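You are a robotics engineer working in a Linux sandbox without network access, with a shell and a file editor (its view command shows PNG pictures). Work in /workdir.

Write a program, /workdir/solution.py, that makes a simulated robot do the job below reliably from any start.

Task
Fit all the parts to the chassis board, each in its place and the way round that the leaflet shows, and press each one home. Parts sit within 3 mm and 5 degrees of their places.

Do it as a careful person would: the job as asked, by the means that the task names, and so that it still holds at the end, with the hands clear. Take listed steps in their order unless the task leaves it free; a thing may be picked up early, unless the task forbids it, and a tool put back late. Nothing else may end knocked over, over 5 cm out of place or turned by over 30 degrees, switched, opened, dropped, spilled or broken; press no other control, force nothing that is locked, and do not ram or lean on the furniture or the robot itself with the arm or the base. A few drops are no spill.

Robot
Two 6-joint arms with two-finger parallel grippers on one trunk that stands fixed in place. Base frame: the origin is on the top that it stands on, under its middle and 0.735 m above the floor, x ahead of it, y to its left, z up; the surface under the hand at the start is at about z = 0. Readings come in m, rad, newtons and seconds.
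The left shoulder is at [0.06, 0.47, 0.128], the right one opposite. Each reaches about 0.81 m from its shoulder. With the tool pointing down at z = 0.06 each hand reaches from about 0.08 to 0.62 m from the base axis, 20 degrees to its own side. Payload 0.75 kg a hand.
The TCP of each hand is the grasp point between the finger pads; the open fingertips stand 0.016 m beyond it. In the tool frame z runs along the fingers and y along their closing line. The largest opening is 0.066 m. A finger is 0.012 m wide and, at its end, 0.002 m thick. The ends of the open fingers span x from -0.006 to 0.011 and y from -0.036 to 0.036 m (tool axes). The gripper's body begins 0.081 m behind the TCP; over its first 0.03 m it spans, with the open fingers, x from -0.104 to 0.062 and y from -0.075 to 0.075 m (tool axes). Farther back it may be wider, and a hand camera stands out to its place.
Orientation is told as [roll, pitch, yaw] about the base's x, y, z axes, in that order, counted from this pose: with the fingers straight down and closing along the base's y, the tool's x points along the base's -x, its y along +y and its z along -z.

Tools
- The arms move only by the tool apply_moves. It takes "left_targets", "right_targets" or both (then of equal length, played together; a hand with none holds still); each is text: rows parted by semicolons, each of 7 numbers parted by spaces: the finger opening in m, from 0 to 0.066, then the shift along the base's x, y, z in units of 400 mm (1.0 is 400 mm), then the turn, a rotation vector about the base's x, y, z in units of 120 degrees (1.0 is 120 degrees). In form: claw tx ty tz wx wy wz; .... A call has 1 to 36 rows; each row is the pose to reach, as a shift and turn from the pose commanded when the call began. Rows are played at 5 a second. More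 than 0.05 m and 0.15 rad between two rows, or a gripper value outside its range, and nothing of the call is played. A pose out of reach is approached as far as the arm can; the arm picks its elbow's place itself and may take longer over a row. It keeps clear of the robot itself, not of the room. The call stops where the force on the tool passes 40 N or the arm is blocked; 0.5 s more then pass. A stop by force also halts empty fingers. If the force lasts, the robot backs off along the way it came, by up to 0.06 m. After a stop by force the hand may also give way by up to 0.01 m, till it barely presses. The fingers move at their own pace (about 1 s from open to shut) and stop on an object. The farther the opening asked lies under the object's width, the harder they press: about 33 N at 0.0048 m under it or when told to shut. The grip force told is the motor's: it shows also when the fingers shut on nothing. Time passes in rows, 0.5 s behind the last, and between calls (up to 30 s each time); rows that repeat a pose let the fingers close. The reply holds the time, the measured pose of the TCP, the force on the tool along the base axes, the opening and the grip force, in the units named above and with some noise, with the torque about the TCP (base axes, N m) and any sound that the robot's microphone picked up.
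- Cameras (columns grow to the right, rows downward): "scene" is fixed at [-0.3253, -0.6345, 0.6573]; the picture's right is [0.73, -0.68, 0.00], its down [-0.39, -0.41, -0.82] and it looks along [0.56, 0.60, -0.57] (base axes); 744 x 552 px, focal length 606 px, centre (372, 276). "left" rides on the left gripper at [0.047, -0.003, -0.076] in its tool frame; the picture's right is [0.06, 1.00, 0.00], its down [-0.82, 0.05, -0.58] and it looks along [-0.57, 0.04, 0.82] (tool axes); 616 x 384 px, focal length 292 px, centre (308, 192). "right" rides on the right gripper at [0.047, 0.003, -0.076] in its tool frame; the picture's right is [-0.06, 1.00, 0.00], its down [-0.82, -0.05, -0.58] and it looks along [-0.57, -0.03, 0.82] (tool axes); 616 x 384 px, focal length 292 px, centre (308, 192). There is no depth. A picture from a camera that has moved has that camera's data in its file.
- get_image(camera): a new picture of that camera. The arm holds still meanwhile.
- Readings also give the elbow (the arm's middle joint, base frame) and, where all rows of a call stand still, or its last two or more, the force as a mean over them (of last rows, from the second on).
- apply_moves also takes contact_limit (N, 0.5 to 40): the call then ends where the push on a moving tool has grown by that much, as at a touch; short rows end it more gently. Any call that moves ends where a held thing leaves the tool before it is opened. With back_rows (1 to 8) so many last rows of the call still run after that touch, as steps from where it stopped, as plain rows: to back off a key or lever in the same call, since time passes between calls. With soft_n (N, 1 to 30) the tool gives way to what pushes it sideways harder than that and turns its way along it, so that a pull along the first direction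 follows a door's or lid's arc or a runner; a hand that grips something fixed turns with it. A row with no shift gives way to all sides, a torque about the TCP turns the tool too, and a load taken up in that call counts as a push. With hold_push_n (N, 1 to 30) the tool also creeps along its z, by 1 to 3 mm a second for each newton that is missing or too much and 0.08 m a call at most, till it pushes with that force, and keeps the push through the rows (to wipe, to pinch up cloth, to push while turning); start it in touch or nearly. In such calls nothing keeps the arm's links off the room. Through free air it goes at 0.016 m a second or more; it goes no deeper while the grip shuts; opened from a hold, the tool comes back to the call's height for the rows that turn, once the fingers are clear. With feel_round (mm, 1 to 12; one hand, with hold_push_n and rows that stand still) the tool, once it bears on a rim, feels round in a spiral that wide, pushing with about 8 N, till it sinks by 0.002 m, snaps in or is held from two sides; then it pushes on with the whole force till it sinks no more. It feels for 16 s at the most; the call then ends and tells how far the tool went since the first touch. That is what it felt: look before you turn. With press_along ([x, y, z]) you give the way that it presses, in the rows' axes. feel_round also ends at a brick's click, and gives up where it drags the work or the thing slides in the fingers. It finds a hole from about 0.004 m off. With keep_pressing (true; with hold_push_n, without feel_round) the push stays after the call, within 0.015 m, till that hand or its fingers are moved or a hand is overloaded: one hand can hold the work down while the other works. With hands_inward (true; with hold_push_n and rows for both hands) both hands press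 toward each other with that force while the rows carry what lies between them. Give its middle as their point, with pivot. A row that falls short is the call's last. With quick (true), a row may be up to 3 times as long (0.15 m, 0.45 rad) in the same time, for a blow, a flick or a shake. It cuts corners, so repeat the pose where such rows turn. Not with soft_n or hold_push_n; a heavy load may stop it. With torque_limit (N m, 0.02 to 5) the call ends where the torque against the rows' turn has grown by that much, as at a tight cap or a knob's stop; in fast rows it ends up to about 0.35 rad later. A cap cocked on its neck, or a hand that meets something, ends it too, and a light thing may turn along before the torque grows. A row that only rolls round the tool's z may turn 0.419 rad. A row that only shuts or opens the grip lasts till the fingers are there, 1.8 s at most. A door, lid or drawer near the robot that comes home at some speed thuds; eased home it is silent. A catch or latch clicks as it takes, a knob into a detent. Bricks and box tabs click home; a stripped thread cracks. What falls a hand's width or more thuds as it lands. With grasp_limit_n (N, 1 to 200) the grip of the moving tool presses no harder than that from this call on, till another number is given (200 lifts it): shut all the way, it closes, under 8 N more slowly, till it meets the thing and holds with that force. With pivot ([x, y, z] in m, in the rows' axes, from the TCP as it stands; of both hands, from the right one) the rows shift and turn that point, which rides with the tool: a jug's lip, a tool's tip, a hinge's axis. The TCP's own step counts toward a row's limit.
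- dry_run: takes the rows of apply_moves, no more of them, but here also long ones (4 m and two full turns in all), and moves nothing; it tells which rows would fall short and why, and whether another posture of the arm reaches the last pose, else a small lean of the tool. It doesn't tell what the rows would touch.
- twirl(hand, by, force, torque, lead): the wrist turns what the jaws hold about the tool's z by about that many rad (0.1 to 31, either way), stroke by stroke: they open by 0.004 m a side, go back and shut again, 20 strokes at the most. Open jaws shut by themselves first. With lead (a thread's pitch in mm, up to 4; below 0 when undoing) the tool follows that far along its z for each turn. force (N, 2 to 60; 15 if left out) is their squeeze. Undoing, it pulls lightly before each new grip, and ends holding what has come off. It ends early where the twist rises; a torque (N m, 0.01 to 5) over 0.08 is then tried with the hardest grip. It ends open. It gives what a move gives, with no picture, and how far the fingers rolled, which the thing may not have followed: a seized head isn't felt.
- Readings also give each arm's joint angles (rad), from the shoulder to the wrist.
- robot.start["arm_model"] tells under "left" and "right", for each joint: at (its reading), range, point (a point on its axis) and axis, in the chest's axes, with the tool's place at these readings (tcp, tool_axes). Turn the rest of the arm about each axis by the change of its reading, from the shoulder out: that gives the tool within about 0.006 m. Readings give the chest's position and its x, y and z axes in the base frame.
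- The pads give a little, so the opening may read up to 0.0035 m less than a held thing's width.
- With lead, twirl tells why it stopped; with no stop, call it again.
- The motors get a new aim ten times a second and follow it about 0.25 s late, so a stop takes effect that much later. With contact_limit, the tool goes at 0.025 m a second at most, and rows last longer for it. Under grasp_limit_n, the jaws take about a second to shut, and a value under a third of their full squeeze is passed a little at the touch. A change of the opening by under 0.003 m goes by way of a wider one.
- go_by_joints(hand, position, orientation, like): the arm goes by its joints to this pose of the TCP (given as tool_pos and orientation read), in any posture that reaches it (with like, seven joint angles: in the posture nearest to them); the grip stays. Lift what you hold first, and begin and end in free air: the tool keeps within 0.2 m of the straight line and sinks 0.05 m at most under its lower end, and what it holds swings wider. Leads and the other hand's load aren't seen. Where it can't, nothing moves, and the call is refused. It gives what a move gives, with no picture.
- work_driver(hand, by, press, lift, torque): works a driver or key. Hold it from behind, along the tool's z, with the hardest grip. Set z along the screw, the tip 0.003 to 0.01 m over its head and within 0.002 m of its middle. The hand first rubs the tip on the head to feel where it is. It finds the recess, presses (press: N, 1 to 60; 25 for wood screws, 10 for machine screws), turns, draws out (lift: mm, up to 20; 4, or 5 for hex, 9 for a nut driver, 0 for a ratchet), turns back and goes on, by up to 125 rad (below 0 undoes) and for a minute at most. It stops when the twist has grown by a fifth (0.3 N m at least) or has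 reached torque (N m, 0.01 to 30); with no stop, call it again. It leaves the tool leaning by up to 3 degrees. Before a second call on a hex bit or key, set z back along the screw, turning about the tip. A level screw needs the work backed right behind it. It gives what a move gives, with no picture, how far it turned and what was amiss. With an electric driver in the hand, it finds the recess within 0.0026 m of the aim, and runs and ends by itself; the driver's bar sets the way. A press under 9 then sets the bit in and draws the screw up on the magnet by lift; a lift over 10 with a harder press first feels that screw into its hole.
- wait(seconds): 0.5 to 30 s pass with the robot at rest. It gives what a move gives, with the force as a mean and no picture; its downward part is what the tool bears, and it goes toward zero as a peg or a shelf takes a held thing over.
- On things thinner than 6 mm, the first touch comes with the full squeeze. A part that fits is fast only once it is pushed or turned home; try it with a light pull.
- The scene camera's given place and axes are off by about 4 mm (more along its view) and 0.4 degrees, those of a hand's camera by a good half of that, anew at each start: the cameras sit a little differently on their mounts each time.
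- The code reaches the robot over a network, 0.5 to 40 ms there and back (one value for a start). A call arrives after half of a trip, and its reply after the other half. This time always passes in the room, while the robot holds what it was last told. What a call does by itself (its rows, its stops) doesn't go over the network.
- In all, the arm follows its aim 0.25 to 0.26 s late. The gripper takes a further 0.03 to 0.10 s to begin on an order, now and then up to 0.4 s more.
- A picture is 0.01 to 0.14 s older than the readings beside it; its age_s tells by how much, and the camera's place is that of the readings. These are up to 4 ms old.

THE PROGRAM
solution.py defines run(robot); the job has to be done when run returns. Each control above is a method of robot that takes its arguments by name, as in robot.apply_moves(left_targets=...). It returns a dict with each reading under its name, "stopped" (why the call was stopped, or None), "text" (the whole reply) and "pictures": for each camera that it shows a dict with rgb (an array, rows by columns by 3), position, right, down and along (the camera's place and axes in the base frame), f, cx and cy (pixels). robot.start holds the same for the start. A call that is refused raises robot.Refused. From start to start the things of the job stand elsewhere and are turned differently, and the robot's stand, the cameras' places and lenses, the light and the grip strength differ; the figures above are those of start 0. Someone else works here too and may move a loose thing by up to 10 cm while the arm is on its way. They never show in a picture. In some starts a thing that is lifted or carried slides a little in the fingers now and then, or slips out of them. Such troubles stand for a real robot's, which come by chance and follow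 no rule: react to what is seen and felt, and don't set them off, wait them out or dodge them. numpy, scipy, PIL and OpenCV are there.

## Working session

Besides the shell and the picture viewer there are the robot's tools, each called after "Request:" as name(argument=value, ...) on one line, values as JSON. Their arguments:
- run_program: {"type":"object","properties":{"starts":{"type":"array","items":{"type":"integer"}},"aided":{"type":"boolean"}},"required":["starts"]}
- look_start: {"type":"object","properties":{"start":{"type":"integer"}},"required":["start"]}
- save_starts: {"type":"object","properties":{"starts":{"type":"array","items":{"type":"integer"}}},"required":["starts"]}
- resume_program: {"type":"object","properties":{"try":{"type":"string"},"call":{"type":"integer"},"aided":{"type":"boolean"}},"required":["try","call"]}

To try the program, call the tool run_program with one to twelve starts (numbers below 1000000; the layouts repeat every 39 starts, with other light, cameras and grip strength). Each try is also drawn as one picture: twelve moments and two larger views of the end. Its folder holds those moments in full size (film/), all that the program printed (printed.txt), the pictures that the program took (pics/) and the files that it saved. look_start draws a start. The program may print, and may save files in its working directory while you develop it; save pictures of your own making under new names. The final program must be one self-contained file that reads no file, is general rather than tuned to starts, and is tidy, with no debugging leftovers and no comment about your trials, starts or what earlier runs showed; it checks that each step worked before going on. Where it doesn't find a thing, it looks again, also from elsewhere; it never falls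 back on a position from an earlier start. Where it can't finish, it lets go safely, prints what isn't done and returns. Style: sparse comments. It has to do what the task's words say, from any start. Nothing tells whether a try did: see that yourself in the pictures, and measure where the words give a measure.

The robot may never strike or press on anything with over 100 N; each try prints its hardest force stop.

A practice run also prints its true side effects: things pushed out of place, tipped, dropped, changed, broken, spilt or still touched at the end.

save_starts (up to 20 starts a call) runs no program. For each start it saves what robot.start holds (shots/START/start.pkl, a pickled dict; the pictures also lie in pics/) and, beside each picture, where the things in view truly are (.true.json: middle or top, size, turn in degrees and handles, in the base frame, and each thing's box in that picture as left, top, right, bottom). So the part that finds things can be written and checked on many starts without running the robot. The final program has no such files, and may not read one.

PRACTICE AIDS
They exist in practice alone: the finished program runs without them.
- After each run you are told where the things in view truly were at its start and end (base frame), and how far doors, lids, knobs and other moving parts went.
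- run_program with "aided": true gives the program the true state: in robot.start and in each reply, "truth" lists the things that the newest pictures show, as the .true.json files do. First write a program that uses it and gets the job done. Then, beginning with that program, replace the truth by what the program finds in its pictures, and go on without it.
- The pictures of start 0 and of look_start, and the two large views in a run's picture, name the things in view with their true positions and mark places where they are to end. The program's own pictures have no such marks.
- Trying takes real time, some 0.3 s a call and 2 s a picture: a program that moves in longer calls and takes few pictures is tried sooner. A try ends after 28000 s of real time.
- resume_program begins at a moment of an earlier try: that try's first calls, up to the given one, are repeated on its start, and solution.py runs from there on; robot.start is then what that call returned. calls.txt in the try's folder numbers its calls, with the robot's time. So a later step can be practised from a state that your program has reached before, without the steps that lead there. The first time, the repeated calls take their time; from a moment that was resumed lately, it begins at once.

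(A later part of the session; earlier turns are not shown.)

```bash
cd /workdir; cat src/35_search.py src/40_furniture.py src/50_arm.py
```

```text
# ---------------------------------------------------------------- the pose of a part

SIGHT_LINES = sphere_points(240)
ATTITUDES = facing(sphere_points(100)[:, None], np.arange(16) * np.pi / 8).reshape(-1, 3, 3)
QUARTER_TURNS = Rotation.create_group('O').as_matrix()
EDGE_NORMALS = np.float32([(np.cos(a), np.sin(a)) for a in np.arange(8) * np.pi / 8])
HALF_TURN = pose(turn(2, np.pi))


def spread_evenly(weights, count):
    """Indices drawn by weight, in an order in which every beginning is a fair sample too."""
    total = np.cumsum(weights)
    return np.searchsorted(total, (np.arange(0.5, count) * 0.618034 % 1) * total[-1])


@lru_cache(None)
def templates(part):
    rows = []
    for line in SIGHT_LINES:
        point, along, distinct, _ = part.visible_edges(part.centre + 0.16 * line)
        face, area, material = part.visible_faces(part.centre + 0.16 * line)
        length = norm(np.cross(along, line)) * distinct
        e, f = spread_evenly(length, 96), spread_evenly(area, 48)
        rows.append((np.r_[point[e], face[f]] - part.centre, unit(along[e]), length.sum(), area.sum(), material[f]))
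    *shapes, material = map(np.array, zip(*rows))
    used, channel = np.unique(material, return_inverse=True)
    return *map(np.float32, shapes), used, channel.reshape(material.shape)


def colour_vote(tints, background, material):
    own = likelihood(tints, material) + 0.05 * likelihood(tints, 0) + 0.6 * background * (material in SHINY)
    return np.log(own / background + 1e-9).clip(-3, 3) / 3


def merit(part, edges, faces):
    return edges / part.radius + 5 * faces / part.radius ** 2


class Crop:
    """Tables that tell, round one place in a view, how each edge or face point fits and where it is drawn."""
    SIZE, BLURS = 96, (7, 3.5, 1.7)

    def __init__(self, view, part, centre, radius):
        n, self.part, self.eye = self.SIZE, part, view.camera[:3, 3]
        self.axes = facing(unit(centre - self.eye), 0.0)
        self.focal = n / 2 * norm(centre - self.eye) / radius
        line = (np.arange(n) + 0.5 - n / 2) / self.focal
        rays = np.stack(np.meshgrid(line, line, 1), -1)[:, :, 0] @ self.axes.T @ view.camera[:3, :3]
        uv = pixels(rays)
        self.free = sample(view.nearest, uv / 2 - 0.25, cv2.INTER_NEAREST) / rays[..., 2].clip(0.1) + 8 * MM
        clear = self.free > norm(centre - self.eye) - radius
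        colours = [colour_vote(sample(view.tints, uv), sample(view.background, uv), m) * clear
                   for m in templates(part)[4]]
        rgb = cv2.GaussianBlur(sample(view.rgb, uv), (0, 0), 0.7)
        gx, gy = np.gradient(rgb, axis=(1, 0)) / (norm(rgb) + 40)[..., None]
        across = np.array([norm(c * gx + s * gy) for c, s in EDGE_NORMALS])
        near = cv2.GaussianBlur(cv2.dilate(np.max(colours, 0), np.ones((5, 5))), (0, 0), 1.5)
        edges = across ** 2 / (across ** 2 + 0.05 ** 2) * (across / (across.max(0) + 1e-9)) ** 6 * clear
        edges *= np.clip(0.8 + 0.6 * near, 0, 1)
        self.votes = np.float32([*(edges - 0.25), *colours]).ravel()
        self.pulls = []
        for blur in self.BLURS:
            soft = np.array([cv2.GaussianBlur(a, (0, 0), blur) for a in (*edges, *np.clip(colours, 0, 1))])
            pull = np.stack(np.gradient(np.log(soft + 0.01), axis=(2, 1)), -1) * blur ** 2
            normal = unit(pull)
            normal[:8] = EDGE_NORMALS[:, None, None]
            top = soft[8:].max((1, 2), keepdims=True) + 0.01
            weight = np.r_[soft[:8] / (soft[:8] + 0.6 / blur), top * (1 - soft[8:] / top) ** 2 * soft[8:] / (soft[8:] + 0.01)]
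            table = np.concatenate([normal, dot(pull, normal)[..., None], weight[..., None]], -1)
            self.pulls.append(np.float32(table).reshape(-1, 4))

    def look_up(self, R, centre, count, level):
        points, along, length, area, _, channel = templates(self.part)
        k = ((self.eye - centre)[:, None] @ R @ SIGHT_LINES.T)[:, 0].argmax(1)
        to_crop = np.float32(R.transpose(0, 2, 1) @ self.axes)
        arms = points[:, np.r_[:count, 96:96 + count // 2]][k] @ to_crop
        local = arms + np.float32((centre - self.eye) @ self.axes)[:, None]
        tangent = along[k, :count] @ to_crop
        bins = np.rint(np.arctan2(tangent[..., 0], -tangent[..., 1]) * (8 / np.pi)).astype(int) % 8
        scale = np.float32(self.focal) / local[..., 2]
        x, y = [(local[..., i] * scale + self.SIZE / 2).astype(int).clip(0, self.SIZE - 1) for i in (0, 1)]
        seen = local[..., 2] < self.free[y, x]
        index = (np.c_[bins, 8 + channel[k, :count // 2]] * self.SIZE + y) * self.SIZE + x
        votes = self.votes[index] * seen
        nx, ny, error, weight = np.moveaxis(self.pulls[level].take(index, 0), -1, 0)
        ax, ay, az = np.moveaxis(arms, -1, 0)
        J = np.stack([nx, ny, -(nx * ax + ny * ay) / local[..., 2], -az * ny, az * nx, ax * ny - ay * nx], 1)
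        weighted, spin = J * (weight * seen)[:, None], np.kron(np.eye(2), self.axes)
        score = merit(self.part, votes[:, :count].mean(1) * length[k], votes[:, count:].mean(1) * area[k])
        return score, spin @ (weighted @ J.transpose(0, 2, 1)) @ spin.T, spin @ (weighted @ (error / scale)[..., None])


def evidence(part, T, view):
    """How well the view bears the pose out, and the most that it could."""
    point, _, offset, strength, length, _, _ = view.find_edges(part, T, 1.5)
    M = inv(view.camera) @ T
    length = length * apply(M, point)[:, 2] / FOCAL
    face, area, material = part.visible_faces(inv(M)[:3, 3])
    local = apply(M, face)
    area = area * view.sees(local)
    tints, background = sample(view.tints, pixels(local)), sample(view.background, pixels(local))
    faces = sum(area[material == m] @ colour_vote(tints, background, m)[material == m] for m in np.unique(material))
    edges = length @ (strength * np.exp(-0.5 * (offset / 1.2) ** 2) - 0.25)
    return np.array([merit(part, edges, faces), merit(part, 0.75 * length.sum(), area.sum())])


def pose_gap(part, A, B):
    twins = (B, B @ HALF_TURN) if part.symmetric else (B,)
    turned = np.min([angle_between(A, twin) for twin in twins], 0)
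    return norm(at(A, part.centre) - at(B, part.centre)) / part.radius + turned


def distinct_poses(part, poses, scores, count, gap):
    chosen, scores = [], np.array(scores, float)
    while len(chosen) < count and scores.max() > -np.inf:
        chosen.append(scores.argmax())
        scores[pose_gap(part, poses, poses[chosen[-1]]) < gap] = -np.inf
    return chosen


def descend(part, crops, poses, levels, count):
    R, centre = poses[:, :3, :3], at(poses, part.centre)
    damping = np.diag([1, 1, 1] + [0.2 * part.radius ** 2] * 3) * 0.01 * count
    for level in levels:
        _, H, g = map(sum, zip(*[crop.look_up(R, centre, count, level) for crop in crops]))
        step = 1.4 * np.linalg.solve(H + damping, g)[..., 0]
        R, centre = rotation(step[:, 3:]) @ R, centre + step[:, :3]
    return pose(R, centre - R @ part.centre), sum(crop.look_up(R, centre, count, 0)[0] for crop in crops)


def rough_poses(part, views, centre, doubt, count=8):
    crops = [Crop(view, part, centre, part.radius + doubt) for view in views]
    attitudes = ATTITUDES[np.arange(len(ATTITUDES)) % 16 < (8 if part.symmetric else 16)]
    poses, scores = descend(part, crops, pose(attitudes, centre - attitudes @ part.centre), (0, 0, 1, 1), 24)
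    poses, scores = descend(part, crops, poses[distinct_poses(part, poses, scores, 160, 0.2)], (1, 1, 2, 2), 48)
    best = poses[distinct_poses(part, poses, scores, 30, 0.25)]
    spins = np.r_[about(part.body_centre, pose(QUARTER_TURNS)), pose(turn(2, np.arange(0.4, 6, 0.4)))]
    poses = np.r_[best, (best[:3, None] @ spins).reshape(-1, 4, 4)]
    poses, scores = descend(part, crops, poses, (1, 2, 2, 2), 96)
    chosen = distinct_poses(part, poses, scores, count, 0.3)
    return poses[chosen], scores[chosen] / len(views)


def recognise(part, views, centre, doubt, hints=()):
    """The part's likeliest pose, the share of the evidence that it has and its lead over other poses."""
    poses = np.array([refine(part, T, views, (3, 2, 1.5)) for T in (*rough_poses(part, views, centre, doubt, 6)[0], *hints)])
    scores, most = np.mean([[evidence(part, T, view) for T in poses] for view in views], 0).T
    best, *rivals = distinct_poses(part, poses, scores, 2, 0.5)
    lead = scores[best] - scores[rivals].max(initial=0)
    return refine(part, poses[best], views, (1.5, 1, 1)), scores[best] / (most[best] + 0.1), lead


# ---------------------------------------------------------------- chassis, mat and leaflet

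CELL = 4 * MM
FLOOR = np.stack(np.meshgrid(np.arange(0, 0.7, CELL), np.arange(-0.7, 0.7, CELL), 0, indexing='ij'), -1)[:, :, 0]
ON_TABLE = (0.01, 0.01, 1e-5, 1e-5, 1e-5, 0.05)


def looks_like(view, name):
    rivals = sum(likelihood(view.tints, MATERIALS.index(m)) for m in ('unknown', 'wood', 'mat'))
    return cv2.medianBlur(np.uint8(likelihood(view.tints, MATERIALS.index(name)) > rivals), 5)


def from_above(view, image, height):
    points = apply(inv(view.camera), FLOOR + height * UP)
    return sample(np.float32(image), pixels(points)) * view.sees(points)


def match_plan(plan, model, values, yaws, height):
    """For each yaw, the place where the model's footprint best covers the plan, and how well."""
    n = int(model.radius / CELL) + 3
    found = []
    for yaw in yaws:
        stamp = np.zeros((2 * n + 1, 2 * n + 1), np.float32)
        for solid in model.solids:
            corners = np.int32(np.rint((solid.corners @ turn(2, yaw).T)[:, 1::-1] / CELL)) + n
            cv2.fillConvexPoly(stamp, cv2.convexHull(corners), values.get(MATERIALS[solid.material], 0))
        fit = cv2.filter2D(plan, -1, stamp, borderType=cv2.BORDER_CONSTANT)
        found.append((fit.max(), pose(turn(2, yaw), FLOOR.reshape(-1, 3)[fit.argmax()] + height * UP)))
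    return [T for _, T in sorted(found, key=lambda pair: -pair[0])]


def find_chassis(view, guess=None):
    """The chassis as this one picture shows it, with the covariance, or None."""
    mask = looks_like(view, 'pcb')
    plain = copy.copy(view)
    plain.rgb = cv2.GaussianBlur(np.float32(np.dstack([mask] * 3)) * 150 + 50, (0, 0), 1)
    if guess is None:
        guess = match_plan(from_above(view, 2.0 * mask - 1, BOARD_HEIGHT), OUTLINE, {'silk': 1, 'hole': -2},
                           np.arange(0, 2 * np.pi, 0.1), BOARD_HEIGHT)[0]
    for start, nudge in itertools.product((guess, guess @ about(OUTLINE.centre, HALF_TURN)), (0, 0.02, -0.02)):
        T = refine(OUTLINE, shift(nudge * UP) @ start, [plain], (30, 20, 14, 10, 7, 5, 4), (0.02,) * 3 + (0.07,) * 3)
        T, covariance = fit_edges(PRINT, T, [view], (5, 4, 3, 2, 1.5, 1.5), (0.02,) * 3 + (0.07,) * 3)
        share, length = edge_support(PRINT, T, [view])
        if share > 0.6 and length > 1200:
            return T, covariance
    return None


def find_mat(views):
    plan = np.sign(sum(from_above(v, 2.0 * looks_like(v, 'foam') - 1, MAT.high[2]) for v in views))
    T = match_plan(plan, MAT, {'foam': 1}, np.arange(-0.3, 0.31, 0.02) - np.pi / 2, 0)[0]
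    return refine(MAT, T, views, (8, 5, 3, 2, 1.5), ON_TABLE)


def find_leaflet(mat, views):
    fits = [refine(LEAFLET, mat @ shift((0, y, 0)), views, (8, 6, 4, 3, 2, 1.5), ON_TABLE) for y in (0.155, 0.165, 0.175)]
    return max(fits, key=lambda T: np.prod(edge_support(LEAFLET, T, views)))


# ---------------------------------------------------------------- an arm

OPEN = 0.066
ERROR_SPREAD = np.r_[[0.015] * 3, [0.04] * 3, [0.003] * 3, [0.008] * 3, 0.0012, 0.0012, 0.004, [0.003] * 3]
FRICTION = np.array([4.7, 11.7, 8.8, 2.5, 2.3, 6.4]) / 1000
STIFFNESS = np.array([90, 215, 240, 50, 95, 15])
SOFTNESS = np.array([0, 2.45, 2.65, 9.5, 6, 5]) / 1000


def camera_pose(picture):
    u, _, v = np.linalg.svd(np.array([picture['right'], picture['down'], picture['along']]).T)
    return pose(u @ v, picture['position'])


def adjoint(T):
    R = T[:3, :3]
    return np.block([[R, np.cross(T[:3, 3], R.T).T], [0 * R, R]])


def fingers(tool, opening):
    return [(model, tool @ shift((0, side * opening / 2, 0))) for side, model in FINGERS.items()]


def hand(tool, opening):
    return fingers(tool, opening) + [(PALM, tool), (CAMERA_BODY, tool)]


@lru_cache(None)
def hand_points(spacing):
    """Points on the shut hand, densest at the fingertips, and the way each goes as it opens."""
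    clouds = [(PALM.cloud(max(0.018, 2 * spacing)), 0), (CAMERA_BODY.cloud(2 * spacing), 0)]
    for side, model in FINGERS.items():
        for scale, low, high in ((0.6, -0.008, 1), (1, -0.04, -0.008), (1.6, -1, -0.04)):
            points = model.cloud(scale * spacing)
            clouds.append((points[(points[:, 2] > low) & (points[:, 2] <= high)], side))
    return np.concatenate([c for c, _ in clouds]), np.concatenate([0 * c + (0, side / 2, 0) for c, side in clouds])


def hand_cloud(opening, spacing=0.012):
    points, ways = hand_points(spacing)
    return points + np.minimum(opening, OPEN)[..., None, None] * ways


class Arm:
    """Joint angles are those that the motors read; poses are true ones once the errors are known."""

    def __init__(self, name, start):
        self.name, self.side = name, 1 if name == 'left' else -1
        self.shoulder = shift((0.06, 0.47 * self.side, 0.128))
        self.errors = np.zeros(18)
        self.read(start)
        self.mount_reading = inv(self.reading) @ camera_pose(start['pictures'][name])
        self.command = pose(DOWN, self.reading[:3, 3] + 0.0085 * UP)
        self.command_known, self.lead = False, np.array([-FRICTION, FRICTION])
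        self.opening, self.part, self.grip = OPEN, None, None

    def read(self, reply):
        roll, pitch, yaw = reply[self.name + '_orientation']
        self.reading = pose(turn(2, yaw) @ turn(1, pitch) @ turn(0, roll) @ DOWN, reply[self.name + '_tool_pos'])
        self.q = solve_joints(inv(self.shoulder) @ self.reading)
        self.angles = list(reply[self.name + '_joint angles'])
        self.width, self.force = reply[self.name + '_width'], np.array(reply[self.name + '_ft_force'])

    def joints_of_picture(self, picture):
        return solve_joints(inv(self.shoulder) @ camera_pose(picture) @ inv(self.mount_reading))

    @property
    def base(self):
        return self.shoulder @ exp6(self.errors[6:12])

    @property
    def mount(self):
        return self.mount_reading @ exp6(self.errors[12:])

    @property
    def tool(self):
        return self.tool_at(self.q)

    def tool_at(self, q):
        return self.base @ chain(q + self.errors[:6])[2]

    def joints_for(self, tool):
        return solve_joints(inv(self.base) @ tool) - self.errors[:6]

    def command_for(self, q, heading):
        """The joint command that leaves the arm at q, against its weight and its joints' friction."""
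        return q - SOFTNESS * gravity_torque(q) + (self.lead * [1 - heading, 1 + heading]).mean(0)

    def strain(self, force, point):
        """How far the joints' commands must lie ahead of them to push with this force at this point."""
        axes, points, tool = chain(self.q + self.errors[:6])
        return np.cross(axes, at(tool, point) - points) @ force / STIFFNESS

    def links(self, q):
        axes, points, _ = chain(q + self.errors[:6])
        poses = []
        for a, b in ((points[..., 0, :], points[..., 2, :]), (points[..., 2, :], points[..., 4, :])):
            y, z = axes[..., 1, :], unit(b - a)
            poses.append(self.base @ pose(np.stack([np.cross(y, z), y, z], -1), a))
        return list(zip(LINKS, poses))

    def load(self):
        return [(self.part, self.tool @ self.grip)] if self.part else []

    def body(self):
        return hand(self.tool, self.width) + self.links(self.q)

    def room(self, q, things):
        """Clearance of hand, load and forearm in each of the postures."""
        cloud = hand_cloud(max(self.width, self.opening))
        if self.part:
            cloud = np.r_[cloud, apply(self.grip, self.part.cloud(0.008))]
        points = apply(self.tool_at(q), cloud)
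        (upper, upper_pose), (fore, fore_pose) = self.links(q)
        own = clearance(apply(inv(upper_pose), points), [(upper, pose())])
        return np.minimum(own, clearance(np.concatenate([points, apply(fore_pose, fore.cloud(0.04))], -2), things))

    def route(self, goal, things, margin=0.02):
        """Postures from here to the goal with free straight ways between them, or None."""
        ends = np.array([self.q, goal])
        tools, tight = self.tool_at(ends), self.room(ends, things) - 0.002

        def free(postures):
            away = abs(postures[:, None] - ends).max(-1)
            return self.room(postures, things) >= np.minimum(margin, (tight + 0.04 * away).min(-1))

        def open_between(a, b):
            return free(np.linspace(a, b, int(abs(a - b) @ (25, 25, 25, 12, 12, 7)) + 3)).all()

        if open_between(*ends):
            return ends
        rng = np.random.default_rng(0)
        lifts = [shift(d * UP) @ tools @ shift(-b * UP) for d in (0, 0.04, 0.1, 0.16) for b in (0, 0.04, 0.1) if d or b]
        near = self.joints_for(np.concatenate(lifts))
        mixed = self.q + (goal - self.q) * rng.uniform(-0.3, 1.3, (150, 6)).clip(0, 1) + rng.normal(0, 0.25, (150, 6))
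        nodes = np.r_[near, mixed - rng.random((150, 1)) * (0, 0.7, 0, 0, 0, 0)]
        nodes = np.r_[ends, nodes[(joint_room(nodes) > 0) & free(nodes)]]
        cost = norm((nodes[:, None] - nodes) * (1, 1, 1, 0.5, 0.5, 0.3)) + 0.1
        cost[0, 1], checked = np.inf, set()
        for _ in range(300):
            before, path = dijkstra(cost, indices=0, return_predecessors=True)[1], [1]
            while path[0] > 0:
                path.insert(0, before[path[0]])
            if path[0] < 0:
                break
            for i, j in zip(path, path[1:]):
                if (i, j) not in checked and not open_between(nodes[i], nodes[j]):
                    cost[i, j] = np.inf
                    cost[:, j] += 0.1
                    cost[i] += 0.1
                    break
                checked.add((i, j))
            else:
                return nodes[path]
        return None


def calibrate(arms, sightings, chassis):
    """Fits the arms' errors and the chassis' place to sightings: (arm, q, chassis in camera, covariance)."""
    for rounds in range(8):
        A = np.diag(np.r_[ERROR_SPREAD, ERROR_SPREAD, 1, 1, 1] ** -2.0)
        b = -A @ np.r_[arms[0].errors, arms[1].errors, 0, 0, 0]
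        for arm, q, seen, covariance in sightings:
            k, to_board = 18 * arms.index(arm), inv(chassis @ shift(PRINT.centre))
            axes, points, _ = chain(q + arm.errors[:6])
            camera = arm.tool_at(q) @ arm.mount
            J = np.zeros((6, 39))
            J[:, k:k + 6] = adjoint(to_board @ arm.base) @ np.c_[np.cross(points, axes), axes].T
            J[:, k + 6:k + 18] = np.c_[adjoint(to_board @ arm.base), adjoint(to_board @ camera)]
            J[:, 36:] = -adjoint(to_board @ chassis)[:, (0, 1, 5)]
            error = -log6(about(-PRINT.centre, inv(chassis) @ camera @ seen))
            jitter = adjoint(to_board @ camera) * np.repeat([0.00015, 0.0006], 3)
            W = np.linalg.inv(covariance + jitter @ jitter.T)
            W /= 1 + (rounds > 1) * (error @ W @ error) / 20
            A, b = A + J.T @ W @ J, b + J.T @ W @ error
        step = np.linalg.solve(A, b)
        arms[0].errors, arms[1].errors = arms[0].errors + step[:18], arms[1].errors + step[18:36]
        chassis = chassis @ pose(turn(2, step[38]), (*step[36:38], 0))
    return chassis
```

```bash
cd /workdir; cat src/55_grips.py src/60_bench.py
```

```text
# ---------------------------------------------------------------- ways to hold a part

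PAD = np.array([1.75, 0, 11]) * MM
CLOSING_FRAMES = [*turn(2, np.arange(12) * np.pi / 12), turn(0, np.pi / 2)]
HAND_FLIP = about(PAD, HALF_TURN)
PASSING = 2.5
SPARES = ((0.014, 0), (0.006, 1.5))


class Grips:
    """Poses of a part in the tool's frame, each with the width held and a cost."""

    def __init__(self, poses, widths, costs):
        self.poses, self.widths, self.costs = np.array(poses), np.array(widths), np.array(costs, float)

    def __getitem__(self, k):
        return Grips(self.poses[k], self.widths[k], self.costs[k])

    def __len__(self):
        return len(self.costs)

    def varied(self, costs, count):
        """Indices of cheap grips that differ from each other."""
        tools, costs, chosen = inv(self.poses), np.array(costs), []
        pads = at(tools, PAD)
        while len(chosen) < count and costs.min(initial=np.inf) < np.inf:
            k = costs.argmin()
            chosen.append(k)
            costs += 1.5 * np.exp(-(angle_between(tools, tools[k]) / 0.4) ** 2 - (norm(pads - pads[k]) / 0.008) ** 2)
            costs[k] = np.inf
        return np.array(chosen, int)


def reliefs(part, axes):
    """How far the part stands out toward each finger, in mm on a grid of 1 mm, and where both sides are level."""
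    line = np.arange(-int(part.radius / MM) - 3, int(part.radius / MM) + 4) * MM
    grid = part.body_centre + line[:, None, None] * axes[:, 2] + line[:, None] * axes[:, 0]
    maps = []
    for out in (axes[:, 1], -axes[:, 1]):
        depth = np.min([solid.hit(grid.reshape(-1, 3) + 0.1 * out, -out) for solid in part.solids], 0)
        relief = np.float32(100 - np.minimum(depth, 0.2) / MM).reshape(len(line), -1)
        maps.append(cv2.morphologyEx(relief, cv2.MORPH_CLOSE, np.ones((5, 5))))
    return grid, np.array(maps), (np.hypot(*np.gradient(maps, axis=(1, 2))) < 0.2).all(0) & (maps[0] > -99)


def pad_contact(maps, level):
    """For each place of the pads, where they come to rest and how much of them bears."""
    z, x = np.mgrid[-50:51, -50:51]
    finger = (z <= 6) & (abs(x) <= 8 - 0.28 * z)
    rest = np.array([np.max([cv2.dilate(relief, np.uint8(finger & (z > back))) - recess
                             for back, recess in ((-18, 0), (-35, 1), (-50, 3))], 0) for relief in maps])
    share, weights = 0, {-4: 0.1, -2: 0.25, 0: 0.3, 2: 0.25, 4: 0.1}
    for i, j in itertools.product(weights, weights):
        share += weights[i] * weights[j] * (np.roll(np.where(level, maps, -999), (i, j), (1, 2)) > rest - 0.6).all(0)
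    return rest, cv2.blur(share, (3, 3))


@lru_cache(None)
def grips_of(part):
    frames = [frame for frame in CLOSING_FRAMES if reliefs(part, frame)[2].sum() > 20]
    rows = []
    for frame, angle in itertools.product(frames, np.arange(24) * np.pi / 12):
        axes = frame @ turn(1, angle)
        grid, maps, level = reliefs(part, axes)
        rest, share = pad_contact(maps, level)
        good = (share > 0.33) & (rest.sum(0) < 56)
        centres = grid[good] + (rest[0] - rest[1])[good, None] / 2 * MM * axes[:, 1]
        widths, away = rest.sum(0)[good] * MM, norm(grid[good] - part.body_centre)
        costs = 0.2 / share[good] ** 2 + (away / 0.025) ** 2 + 60 * np.maximum(widths - 0.042, 0)
        spacing = max(2.1, np.sqrt(good.sum() * len(frames) / 60)) * MM
        while costs.min(initial=np.inf) < np.inf:
            k = costs.argmin()
            grip = shift(PAD) @ inv(pose(axes, centres[k]))
            rows += [(G, widths[k], costs[k]) for G in (grip, HAND_FLIP @ grip)]
            costs[norm(centres - centres[k]) < spacing] = np.inf
    return Grips(*zip(*rows))


def hand_gaps(tools, openings, things, spacing=0.005):
    """The room that the hand has in each pose, beyond a margin that grows from its fingertips back."""
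    margins = 0.06 * (0.016 - hand_points(spacing)[0][:, 2])
    return np.concatenate([[]] + [
        clearance(apply(tools[k:k + 200], hand_cloud(openings[k:k + 200], spacing)), things, 0.02, margins)
        for k in range(0, len(tools), 200)])


def tightness(gaps):
    return np.where(gaps > 0.2 * MM, (np.maximum(2.5 - gaps / MM, 0) / 1.3) ** 2, np.inf)


def reach_cost(arm, tools):
    ways = (tools, tools @ shift(-0.035 * UP), shift(0.035 * UP) @ tools)
    room = np.min([joint_room(arm.joints_for(T)) for T in ways], 0)
    return np.where(room > 0.04, 5 * np.maximum(0.25 - room, 0), np.inf)


def placed_costs(arm, grips, T, costs, spare, things):
    """Adds to the costs what it takes to have each grip on the part at T, with the fingers open by spare."""
    tools = T @ inv(grips.poses)
    costs = costs + reach_cost(arm, tools)
    k = np.flatnonzero(costs < np.inf)
    k = k[hand_gaps(tools[k], grips.widths[k] + spare, things, 0.02) > 0]
    k = k[np.argsort(costs[k])[:500]]
    result = np.full(len(grips), np.inf)
    if len(k):
        upper, (fore, fore_pose) = arm.links(arm.joints_for(tools[k]))
        bulk = apply(tools[k], PALM.cloud(0.024)), apply(tools[k] @ shift(-0.035 * UP), PALM.cloud(0.024))
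        bulk = np.concatenate(bulk, 1)
        room = np.min([clearance(apply(fore_pose, fore.cloud(0.04)), things), clearance(bulk, FIXTURES),
                       clearance(apply(inv(upper[1]), bulk), [(upper[0], pose())])], 0)
        k = k[room > 0.02]
        result[k] = costs[k] + tightness(hand_gaps(tools[k], grips.widths[k] + spare, things))
    return result


def pick_costs(arm, grips, T, spare, things):
    upward = grips.poses[:, :3, :3] @ T[2, :3]
    costs = grips.costs + 1.5 * (1 + upward[:, 2]) + 3 * upward[:, 1] ** 2
    return placed_costs(arm, grips, T, np.where(upward[:, 2] < 0, costs, np.inf), spare, things)


def seat_costs(arm, part, grips, seat, things):
    """Pressing is safest with an upright hand that holds the part low, over its middle and across its pins."""
    pads, upward = at(inv(grips.poses), PAD), grips.poses[:, :3, 2]
    costs = (1.5 * grips.costs + 4 * (1 + upward[:, 2]) + (norm(pads[:, :2]) / (0.25 * part.radius)) ** 2
             + (pads[:, 2] / 0.04) ** 2 + 0.7 * abs(grips.poses[:, 1, 0]) * part.pinned)
    return placed_costs(arm, grips, seat, np.where(upward[:, 2] < -0.4, costs, np.inf), 0.004, things)


def passing_costs(givers, takers, limits):
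    """For each pair of grips, what it costs to have both on the part at once; dearer ones than limits are left out."""
    costs = np.full((len(givers), len(takers)), np.inf)
    for row, grip, width, limit in zip(costs, givers.poses, givers.widths, limits + 0 * costs.clip(0, 1)):
        tools, giver = grip @ inv(takers.poses), hand(pose(), width + 0.005)
        least = PASSING + 2 * np.maximum(tools[:, 2, 2] + 0.3, 0)
        k = np.flatnonzero((tools[:, 2, 2] < 0.3) & (least < limit))
        k = k[hand_gaps(tools[k], takers.widths[k] + 0.008, giver, 0.02) > 0]
        row[k] = least[k] + tightness(hand_gaps(tools[k], takers.widths[k] + 0.008, giver))
    return costs


class Plan:
    """Weighs the ways in which a part can go from hand to hand and into its seat."""

    def __init__(self, arms, part, chassis, things):
        self.arms, self.part, self.things, self.grips = arms, part, things, grips_of(part)
        self.seats = [chassis @ part.seat @ twin for twin in (pose(), HALF_TURN)[:1 + part.symmetric]]
        self.final = {arm: self.seating(arm, self.grips).min(0) for arm in arms}

    def seating(self, arm, grips):
        return np.array([seat_costs(arm, self.part, grips, seat, self.things) for seat in self.seats])

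    def onward(self, arm, held, spent, limit):
        """The cheapest way under limit from one of the held grips: cost, which one, and the taker's grip."""
        best = limit, None, None
        other = self.arms[arm is self.arms[0]]
        takers = self.grips.varied(self.final[other], 70)
        ahead = self.final[other][takers]
        for passes in (1, 2):
            if passes == 2:
                last = self.grips.varied(self.final[arm], 30)
                slack = best[0] - spent.min(initial=np.inf) - PASSING - self.final[arm][last]
                takers = self.grips.varied(self.grips.costs, 250 if (slack > PASSING).any() else 0)
                ahead = self.grips.costs[takers, None]
                ahead = ahead + passing_costs(self.grips[last], self.grips[takers], (slack - ahead).T).T + self.final[arm][last]
                ahead = ahead.min(1, initial=np.inf)
            known = spent[:, None] + ahead
            total = known + passing_costs(held, self.grips[takers], best[0] - known)
            if total.min(initial=np.inf) < best[0]:
                i, j = np.unravel_index(total.argmin(), total.shape)
                best = total[i, j], i, takers[j]
        return best

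    def pick(self, T, things, shunned):
        """The cheapest way to take the part from T: cost, arm, grip and the fingers' spare opening."""
        best, options = (40, None, None, None), []
        for arm in self.arms:
            costs = np.array([pick_costs(arm, self.grips, T, spare, things) + extra for spare, extra in SPARES])
            options.append((arm, costs.min(0) + shunned(arm, T @ inv(self.grips.poses)), costs.argmin(0)))
        for arm, costs, spares in options:
            k = (costs + self.final[arm]).argmin()
            if costs[k] + self.final[arm][k] < best[0]:
                best = costs[k] + self.final[arm][k], arm, k, SPARES[spares[k]][0]
        for arm, costs, spares in sorted(options, key=lambda option: option[1].min()):
            first = self.grips.varied(costs, 50)
            cost, i, _ = self.onward(arm, self.grips[first], costs[first], best[0])
            if i is not None:
                best = cost, arm, first[i], SPARES[spares[first[i]]][0]
        return best


# ---------------------------------------------------------------- moving and looking

JOINT_STEP = np.array([0.065, 0.07, 0.08, 0.13, 0.12, 0.14])
UNSURVEYED = (Model([box('unknown', (0, 700), 700, (0, 85))]), pose())
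UNSEEN_LEAFLET = (Model([Solid('unknown', [(x, y, z) for y in (-380, 380) for x, z in ((450, 0), (610, 280), (700, 0))])]),
                  pose())


class Trouble(Exception):
    pass


class Bench:
    """The two arms and what is known about the things round them."""

    def __init__(self, robot):
        self.robot, self.rng = robot, np.random.default_rng(1)
        self.arms = [Arm(name, robot.start) for name in ('left', 'right')]
        self.chassis = self.mat = self.leaflet = None
        self.keep_out = [UNSURVEYED, UNSEEN_LEAFLET]
        self.loose, self.fitted = {}, []

    def other(self, arm):
        return self.arms[arm is self.arms[0]]

    def furniture(self):
        found = ((CHASSIS, self.chassis), (MAT, self.mat), (LEAFLET, self.leaflet), (TABLE, pose()))
        return [(model, T) for model, T in found[:4 if self.mat is not None else 1] if T is not None] + FIXTURES

    def scenery(self, but=None):
        parts = [*self.loose.items(), *[(part, self.chassis @ part.seat) for part in self.fitted]]
        return self.furniture() + [(part, T) for part, T in parts if part is not but]

    def obstacles(self, arm, but=None):
        other = self.other(arm)
        return self.scenery(but) + self.keep_out + BOUNDS + other.body() + (other.load() if other.part is not but else [])

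    def send(self, arm, commands, **options):
        """Plays joint commands; returns the reason of a stop, if any."""
        poses = list(arm.shoulder @ chain(np.array(commands))[2])
        while poses:
            start, rows = arm.command, []
            while poses and len(rows) < 36 and angle_between(start, poses[0]) < 2:
                arm.command = poses.pop(0)
                spin = Rotation.from_matrix(arm.command[:3, :3] @ start[:3, :3].T).as_rotvec()
                rows.append((arm.opening, *(arm.command - start)[:3, 3] / 0.4, *spin / np.radians(120)))
            text = '; '.join(' '.join(f'{value:.6f}' for value in row) for row in rows)
            reply = self.robot.apply_moves(**{arm.name + '_targets': text}, **options)
            for each in self.arms:
                each.read(reply)
            stop = reply['stopped'] or next((key for key in reply if 'out of reach' in key), None)
            if stop:
                arm.command, arm.command_known = arm.reading, False
                return stop
        return None

    def set_opening(self, arm, opening, **options):
        arm.opening = min(opening, OPEN)
        self.send(arm, [solve_joints(inv(arm.shoulder) @ arm.command)], **options)

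    def restate(self, arm):
        """Rows count from the commanded pose, so after a stop that is given outright once."""
        q = arm.q - SOFTNESS * gravity_torque(arm.q)
        command = arm.shoulder @ chain(q)[2]
        try:
            reply = self.robot.go_by_joints(
                hand=arm.name, position=command[:3, 3].tolist(), like=arm.angles,
                orientation=Rotation.from_matrix(command[:3, :3] @ DOWN).as_euler('xyz').tolist())
        except self.robot.Refused:
            dbg('go_by_joints refused', sys.exc_info()[1])
            return
        arm.read(reply)
        arm.command, arm.command_known = command, not reply['stopped']

    def glide(self, arm, goal, pace=0.006, learn=0.5, **options):
        """Moves the tool straight to the goal; in free air it learns from where the joints stop."""
        way = log6(inv(arm.tool) @ goal)
        count = int(max(norm(way[:3]) / pace, norm(way[3:]) / 0.05)) + 1
        postures = arm.joints_for(arm.tool @ exp6(np.arange(1, count + 1)[:, None] / count * way))
        heading = np.clip((postures - np.r_[[arm.q], postures[:-1]]) * count / 0.002, -1, 1)
        stop = self.send(arm, [arm.command_for(q, h) for q, h in zip(postures, heading)], **options)
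        if not stop:
            miss = (postures[-1] - arm.q).clip(-0.008, 0.008)
            arm.lead += learn * miss * np.array([heading[-1] < -0.99, heading[-1] > 0.99])
        note('glide', arm=arm.name, goal=goal, tool=arm.tool, heading=heading[-1], miss=postures[-1] - arm.q, lead=arm.lead.copy(), way=way, learn=learn)
        return stop

    def settle(self, arm, goal, tolerance, point=PAD):
        for attempt in range(12):
            self.glide(arm, goal)
            miss = at(arm.tool, point) - at(goal, point)
            if norm(miss * (1, 1, 0.6)) < tolerance * (1 + attempt / 8) and angle_between(arm.tool, goal) < 0.015:
                dbg('settled', attempt + 1, miss / MM)
                return True
        dbg('not settled', miss / MM)
        return False

    def follow(self, arm, postures, speed=1.0, **options):
        rows = [solve_joints(inv(arm.shoulder) @ arm.command)]
        for a, b in zip(postures, postures[1:]):
            goal = arm.command_for(b, np.sign(b - a))
            for count in itertools.count(2):
                ramp = np.minimum(np.arange(count) + 1, np.arange(count, 0, -1)).clip(0, 3)
                leg = rows[-1] + np.r_[0, ramp.cumsum() / ramp.sum()][:, None] * (goal - rows[-1])
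                tools = chain(leg)[2]
                if ((abs(np.diff(leg, axis=0)) <= JOINT_STEP).all() and angle_between(tools[1:], tools[:-1]).max() < 0.14
                        and norm(np.diff(tools[:, :3, 3], axis=0)).max() < 0.04 * speed):
                    break
            rows += list(leg[1:])
        return self.send(arm, rows[1:] + rows[-1:], **options)

    def travel(self, arm, goal):
        for _ in range(3):
            postures = arm.route(goal, self.obstacles(arm))
            if postures is None:
                return False
            if not self.follow(arm, postures):
                return True
        return False

    def park(self, arm):
        return self.travel(arm, arm.joints_for(pose(DOWN, (0.3, 0.46 * arm.side, 0.22))))

    def shoot(self, arm):
        picture = self.robot.get_image(camera=arm.name)['pictures'][arm.name]
        arm.q = arm.joints_of_picture(picture)
        return Shot(np.asarray(picture['rgb']), arm, arm.q, arm.width, self.other(arm).body())

    def aim(self, arm, target, distance, preference, size=0.02):
        """Brings the camera to a free place with a clear sight of the target, from a preferred direction."""
        n = 4000
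        lines = unit(self.rng.normal(size=(n, 3)))
        far = self.rng.uniform(1, 1.6, n)
        cameras = pose(facing(-lines, self.rng.uniform(0, 2 * np.pi, n)) @ turn(0, -0.25), target + lines * (far * distance)[:, None])
        q = arm.joints_for(cameras @ inv(arm.mount))
        cost = 0.012 * abs((q - arm.q) / JOINT_STEP).max(1) + far - preference(lines) + 99 * (joint_room(q) < 0.03)
        order = np.argsort(cost)[:min(500, (cost < 50).sum())]
        order = order[arm.room(q[order], self.obstacles(arm)) > 0.018]
        spots = target + size * np.r_[EYE, -EYE[:2], [0 * UP]] * 0.6
        eyes = np.repeat(cameras[order, :3, 3], len(spots), 0)
        rays = np.tile(spots, (len(order), 1)) - eyes
        hidden = np.zeros(len(eyes), bool)
        for model, T in self.scenery() + self.other(arm).body():
            if not isinstance(model, Part) or norm(at(T, model.centre) - target) > 0.008:
                for solid in model.solids:
                    hidden |= solid.hit(apply(inv(T), eyes), rays @ T[:3, :3]) < 1
        for k in order[np.argsort(cost[order] + 1.5 * hidden.reshape(-1, len(spots)).mean(1))[:4]]:
            if self.travel(arm, q[k]):
                return True
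        return False


class Shot:
    def __init__(self, rgb, arm, q, width, others):
        self.rgb, self.arm, self.q, self.width, self.others = rgb, arm, q, width, others

    def view(self, things, slack=0.3 * MM):
        tool = self.arm.tool_at(self.q)
        return View(self.rgb, tool @ self.arm.mount, things + self.others + fingers(tool, self.width), slack)


def find_bearings(bench):
    """Calibrates both arms on the board and finds chassis, mat and leaflet; returns the pictures."""
    shots, sightings = [], []
    for arm in bench.arms:
        bench.park(bench.other(arm))
        taken = []
        for attempt in range(26):
            centre = np.array((0.33, 0.04 * arm.side, BOARD_HEIGHT)) if bench.chassis is None else bench.chassis[:3, 3]
            n, sure = 1500, min(len(taken), 4) / 4
            lines = unit(UP + bench.rng.uniform(-1, 1, (n, 3)) * (1, 1, 0) * (0.3 + 0.5 * sure))
            eyes = centre + bench.rng.uniform(-0.03, 0.03, (n, 3)) + lines * bench.rng.uniform(0.28 - 0.09 * sure, 0.3, (n, 1))
            q = arm.joints_for(pose(facing(-lines, bench.rng.uniform(0, 2 * np.pi, n)) @ turn(0, -0.25), eyes) @ inv(arm.mount))
            q = q[joint_room(q) > 0.05]
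            q = q[arm.room(q, bench.obstacles(arm)) > 0.024]
            novelty = np.min([norm((q - old) * (3, 3, 3, 1, 1.5, 0.5)) for old in taken], 0) if taken else 0
            if not bench.travel(arm, q[np.argmax(novelty - 0.02 * abs((q - arm.q) / JOINT_STEP).max(1))]):
                continue
            shots.append(bench.shoot(arm))
            view = shots[-1].view([], 1e-6)
            found = find_chassis(view, bench.chassis if len(taken) > 2 else None)
            if found:
                taken.append(arm.q)
                sightings.append((arm, arm.q, inv(view.camera) @ found[0], found[1]))
                if bench.chassis is None:
                    bench.chassis = level(found[0], BOARD_HEIGHT)
                bench.chassis = calibrate(bench.arms, sightings, bench.chassis)
                if len(taken) == 11:
                    break
        if len(taken) < 6:
            raise Trouble('the chassis board is not to be seen')
    bench.mat = find_mat([shot.view(bench.furniture()) for shot in shots])
    bench.leaflet = find_leaflet(bench.mat, [shot.view(bench.furniture()) for shot in shots])
    bench.keep_out = [UNSURVEYED]
    return shots


def level(T, height):
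    return pose(turn(2, np.arctan2(T[1, 0], T[0, 0])), (*T[:2, 3], height))
```

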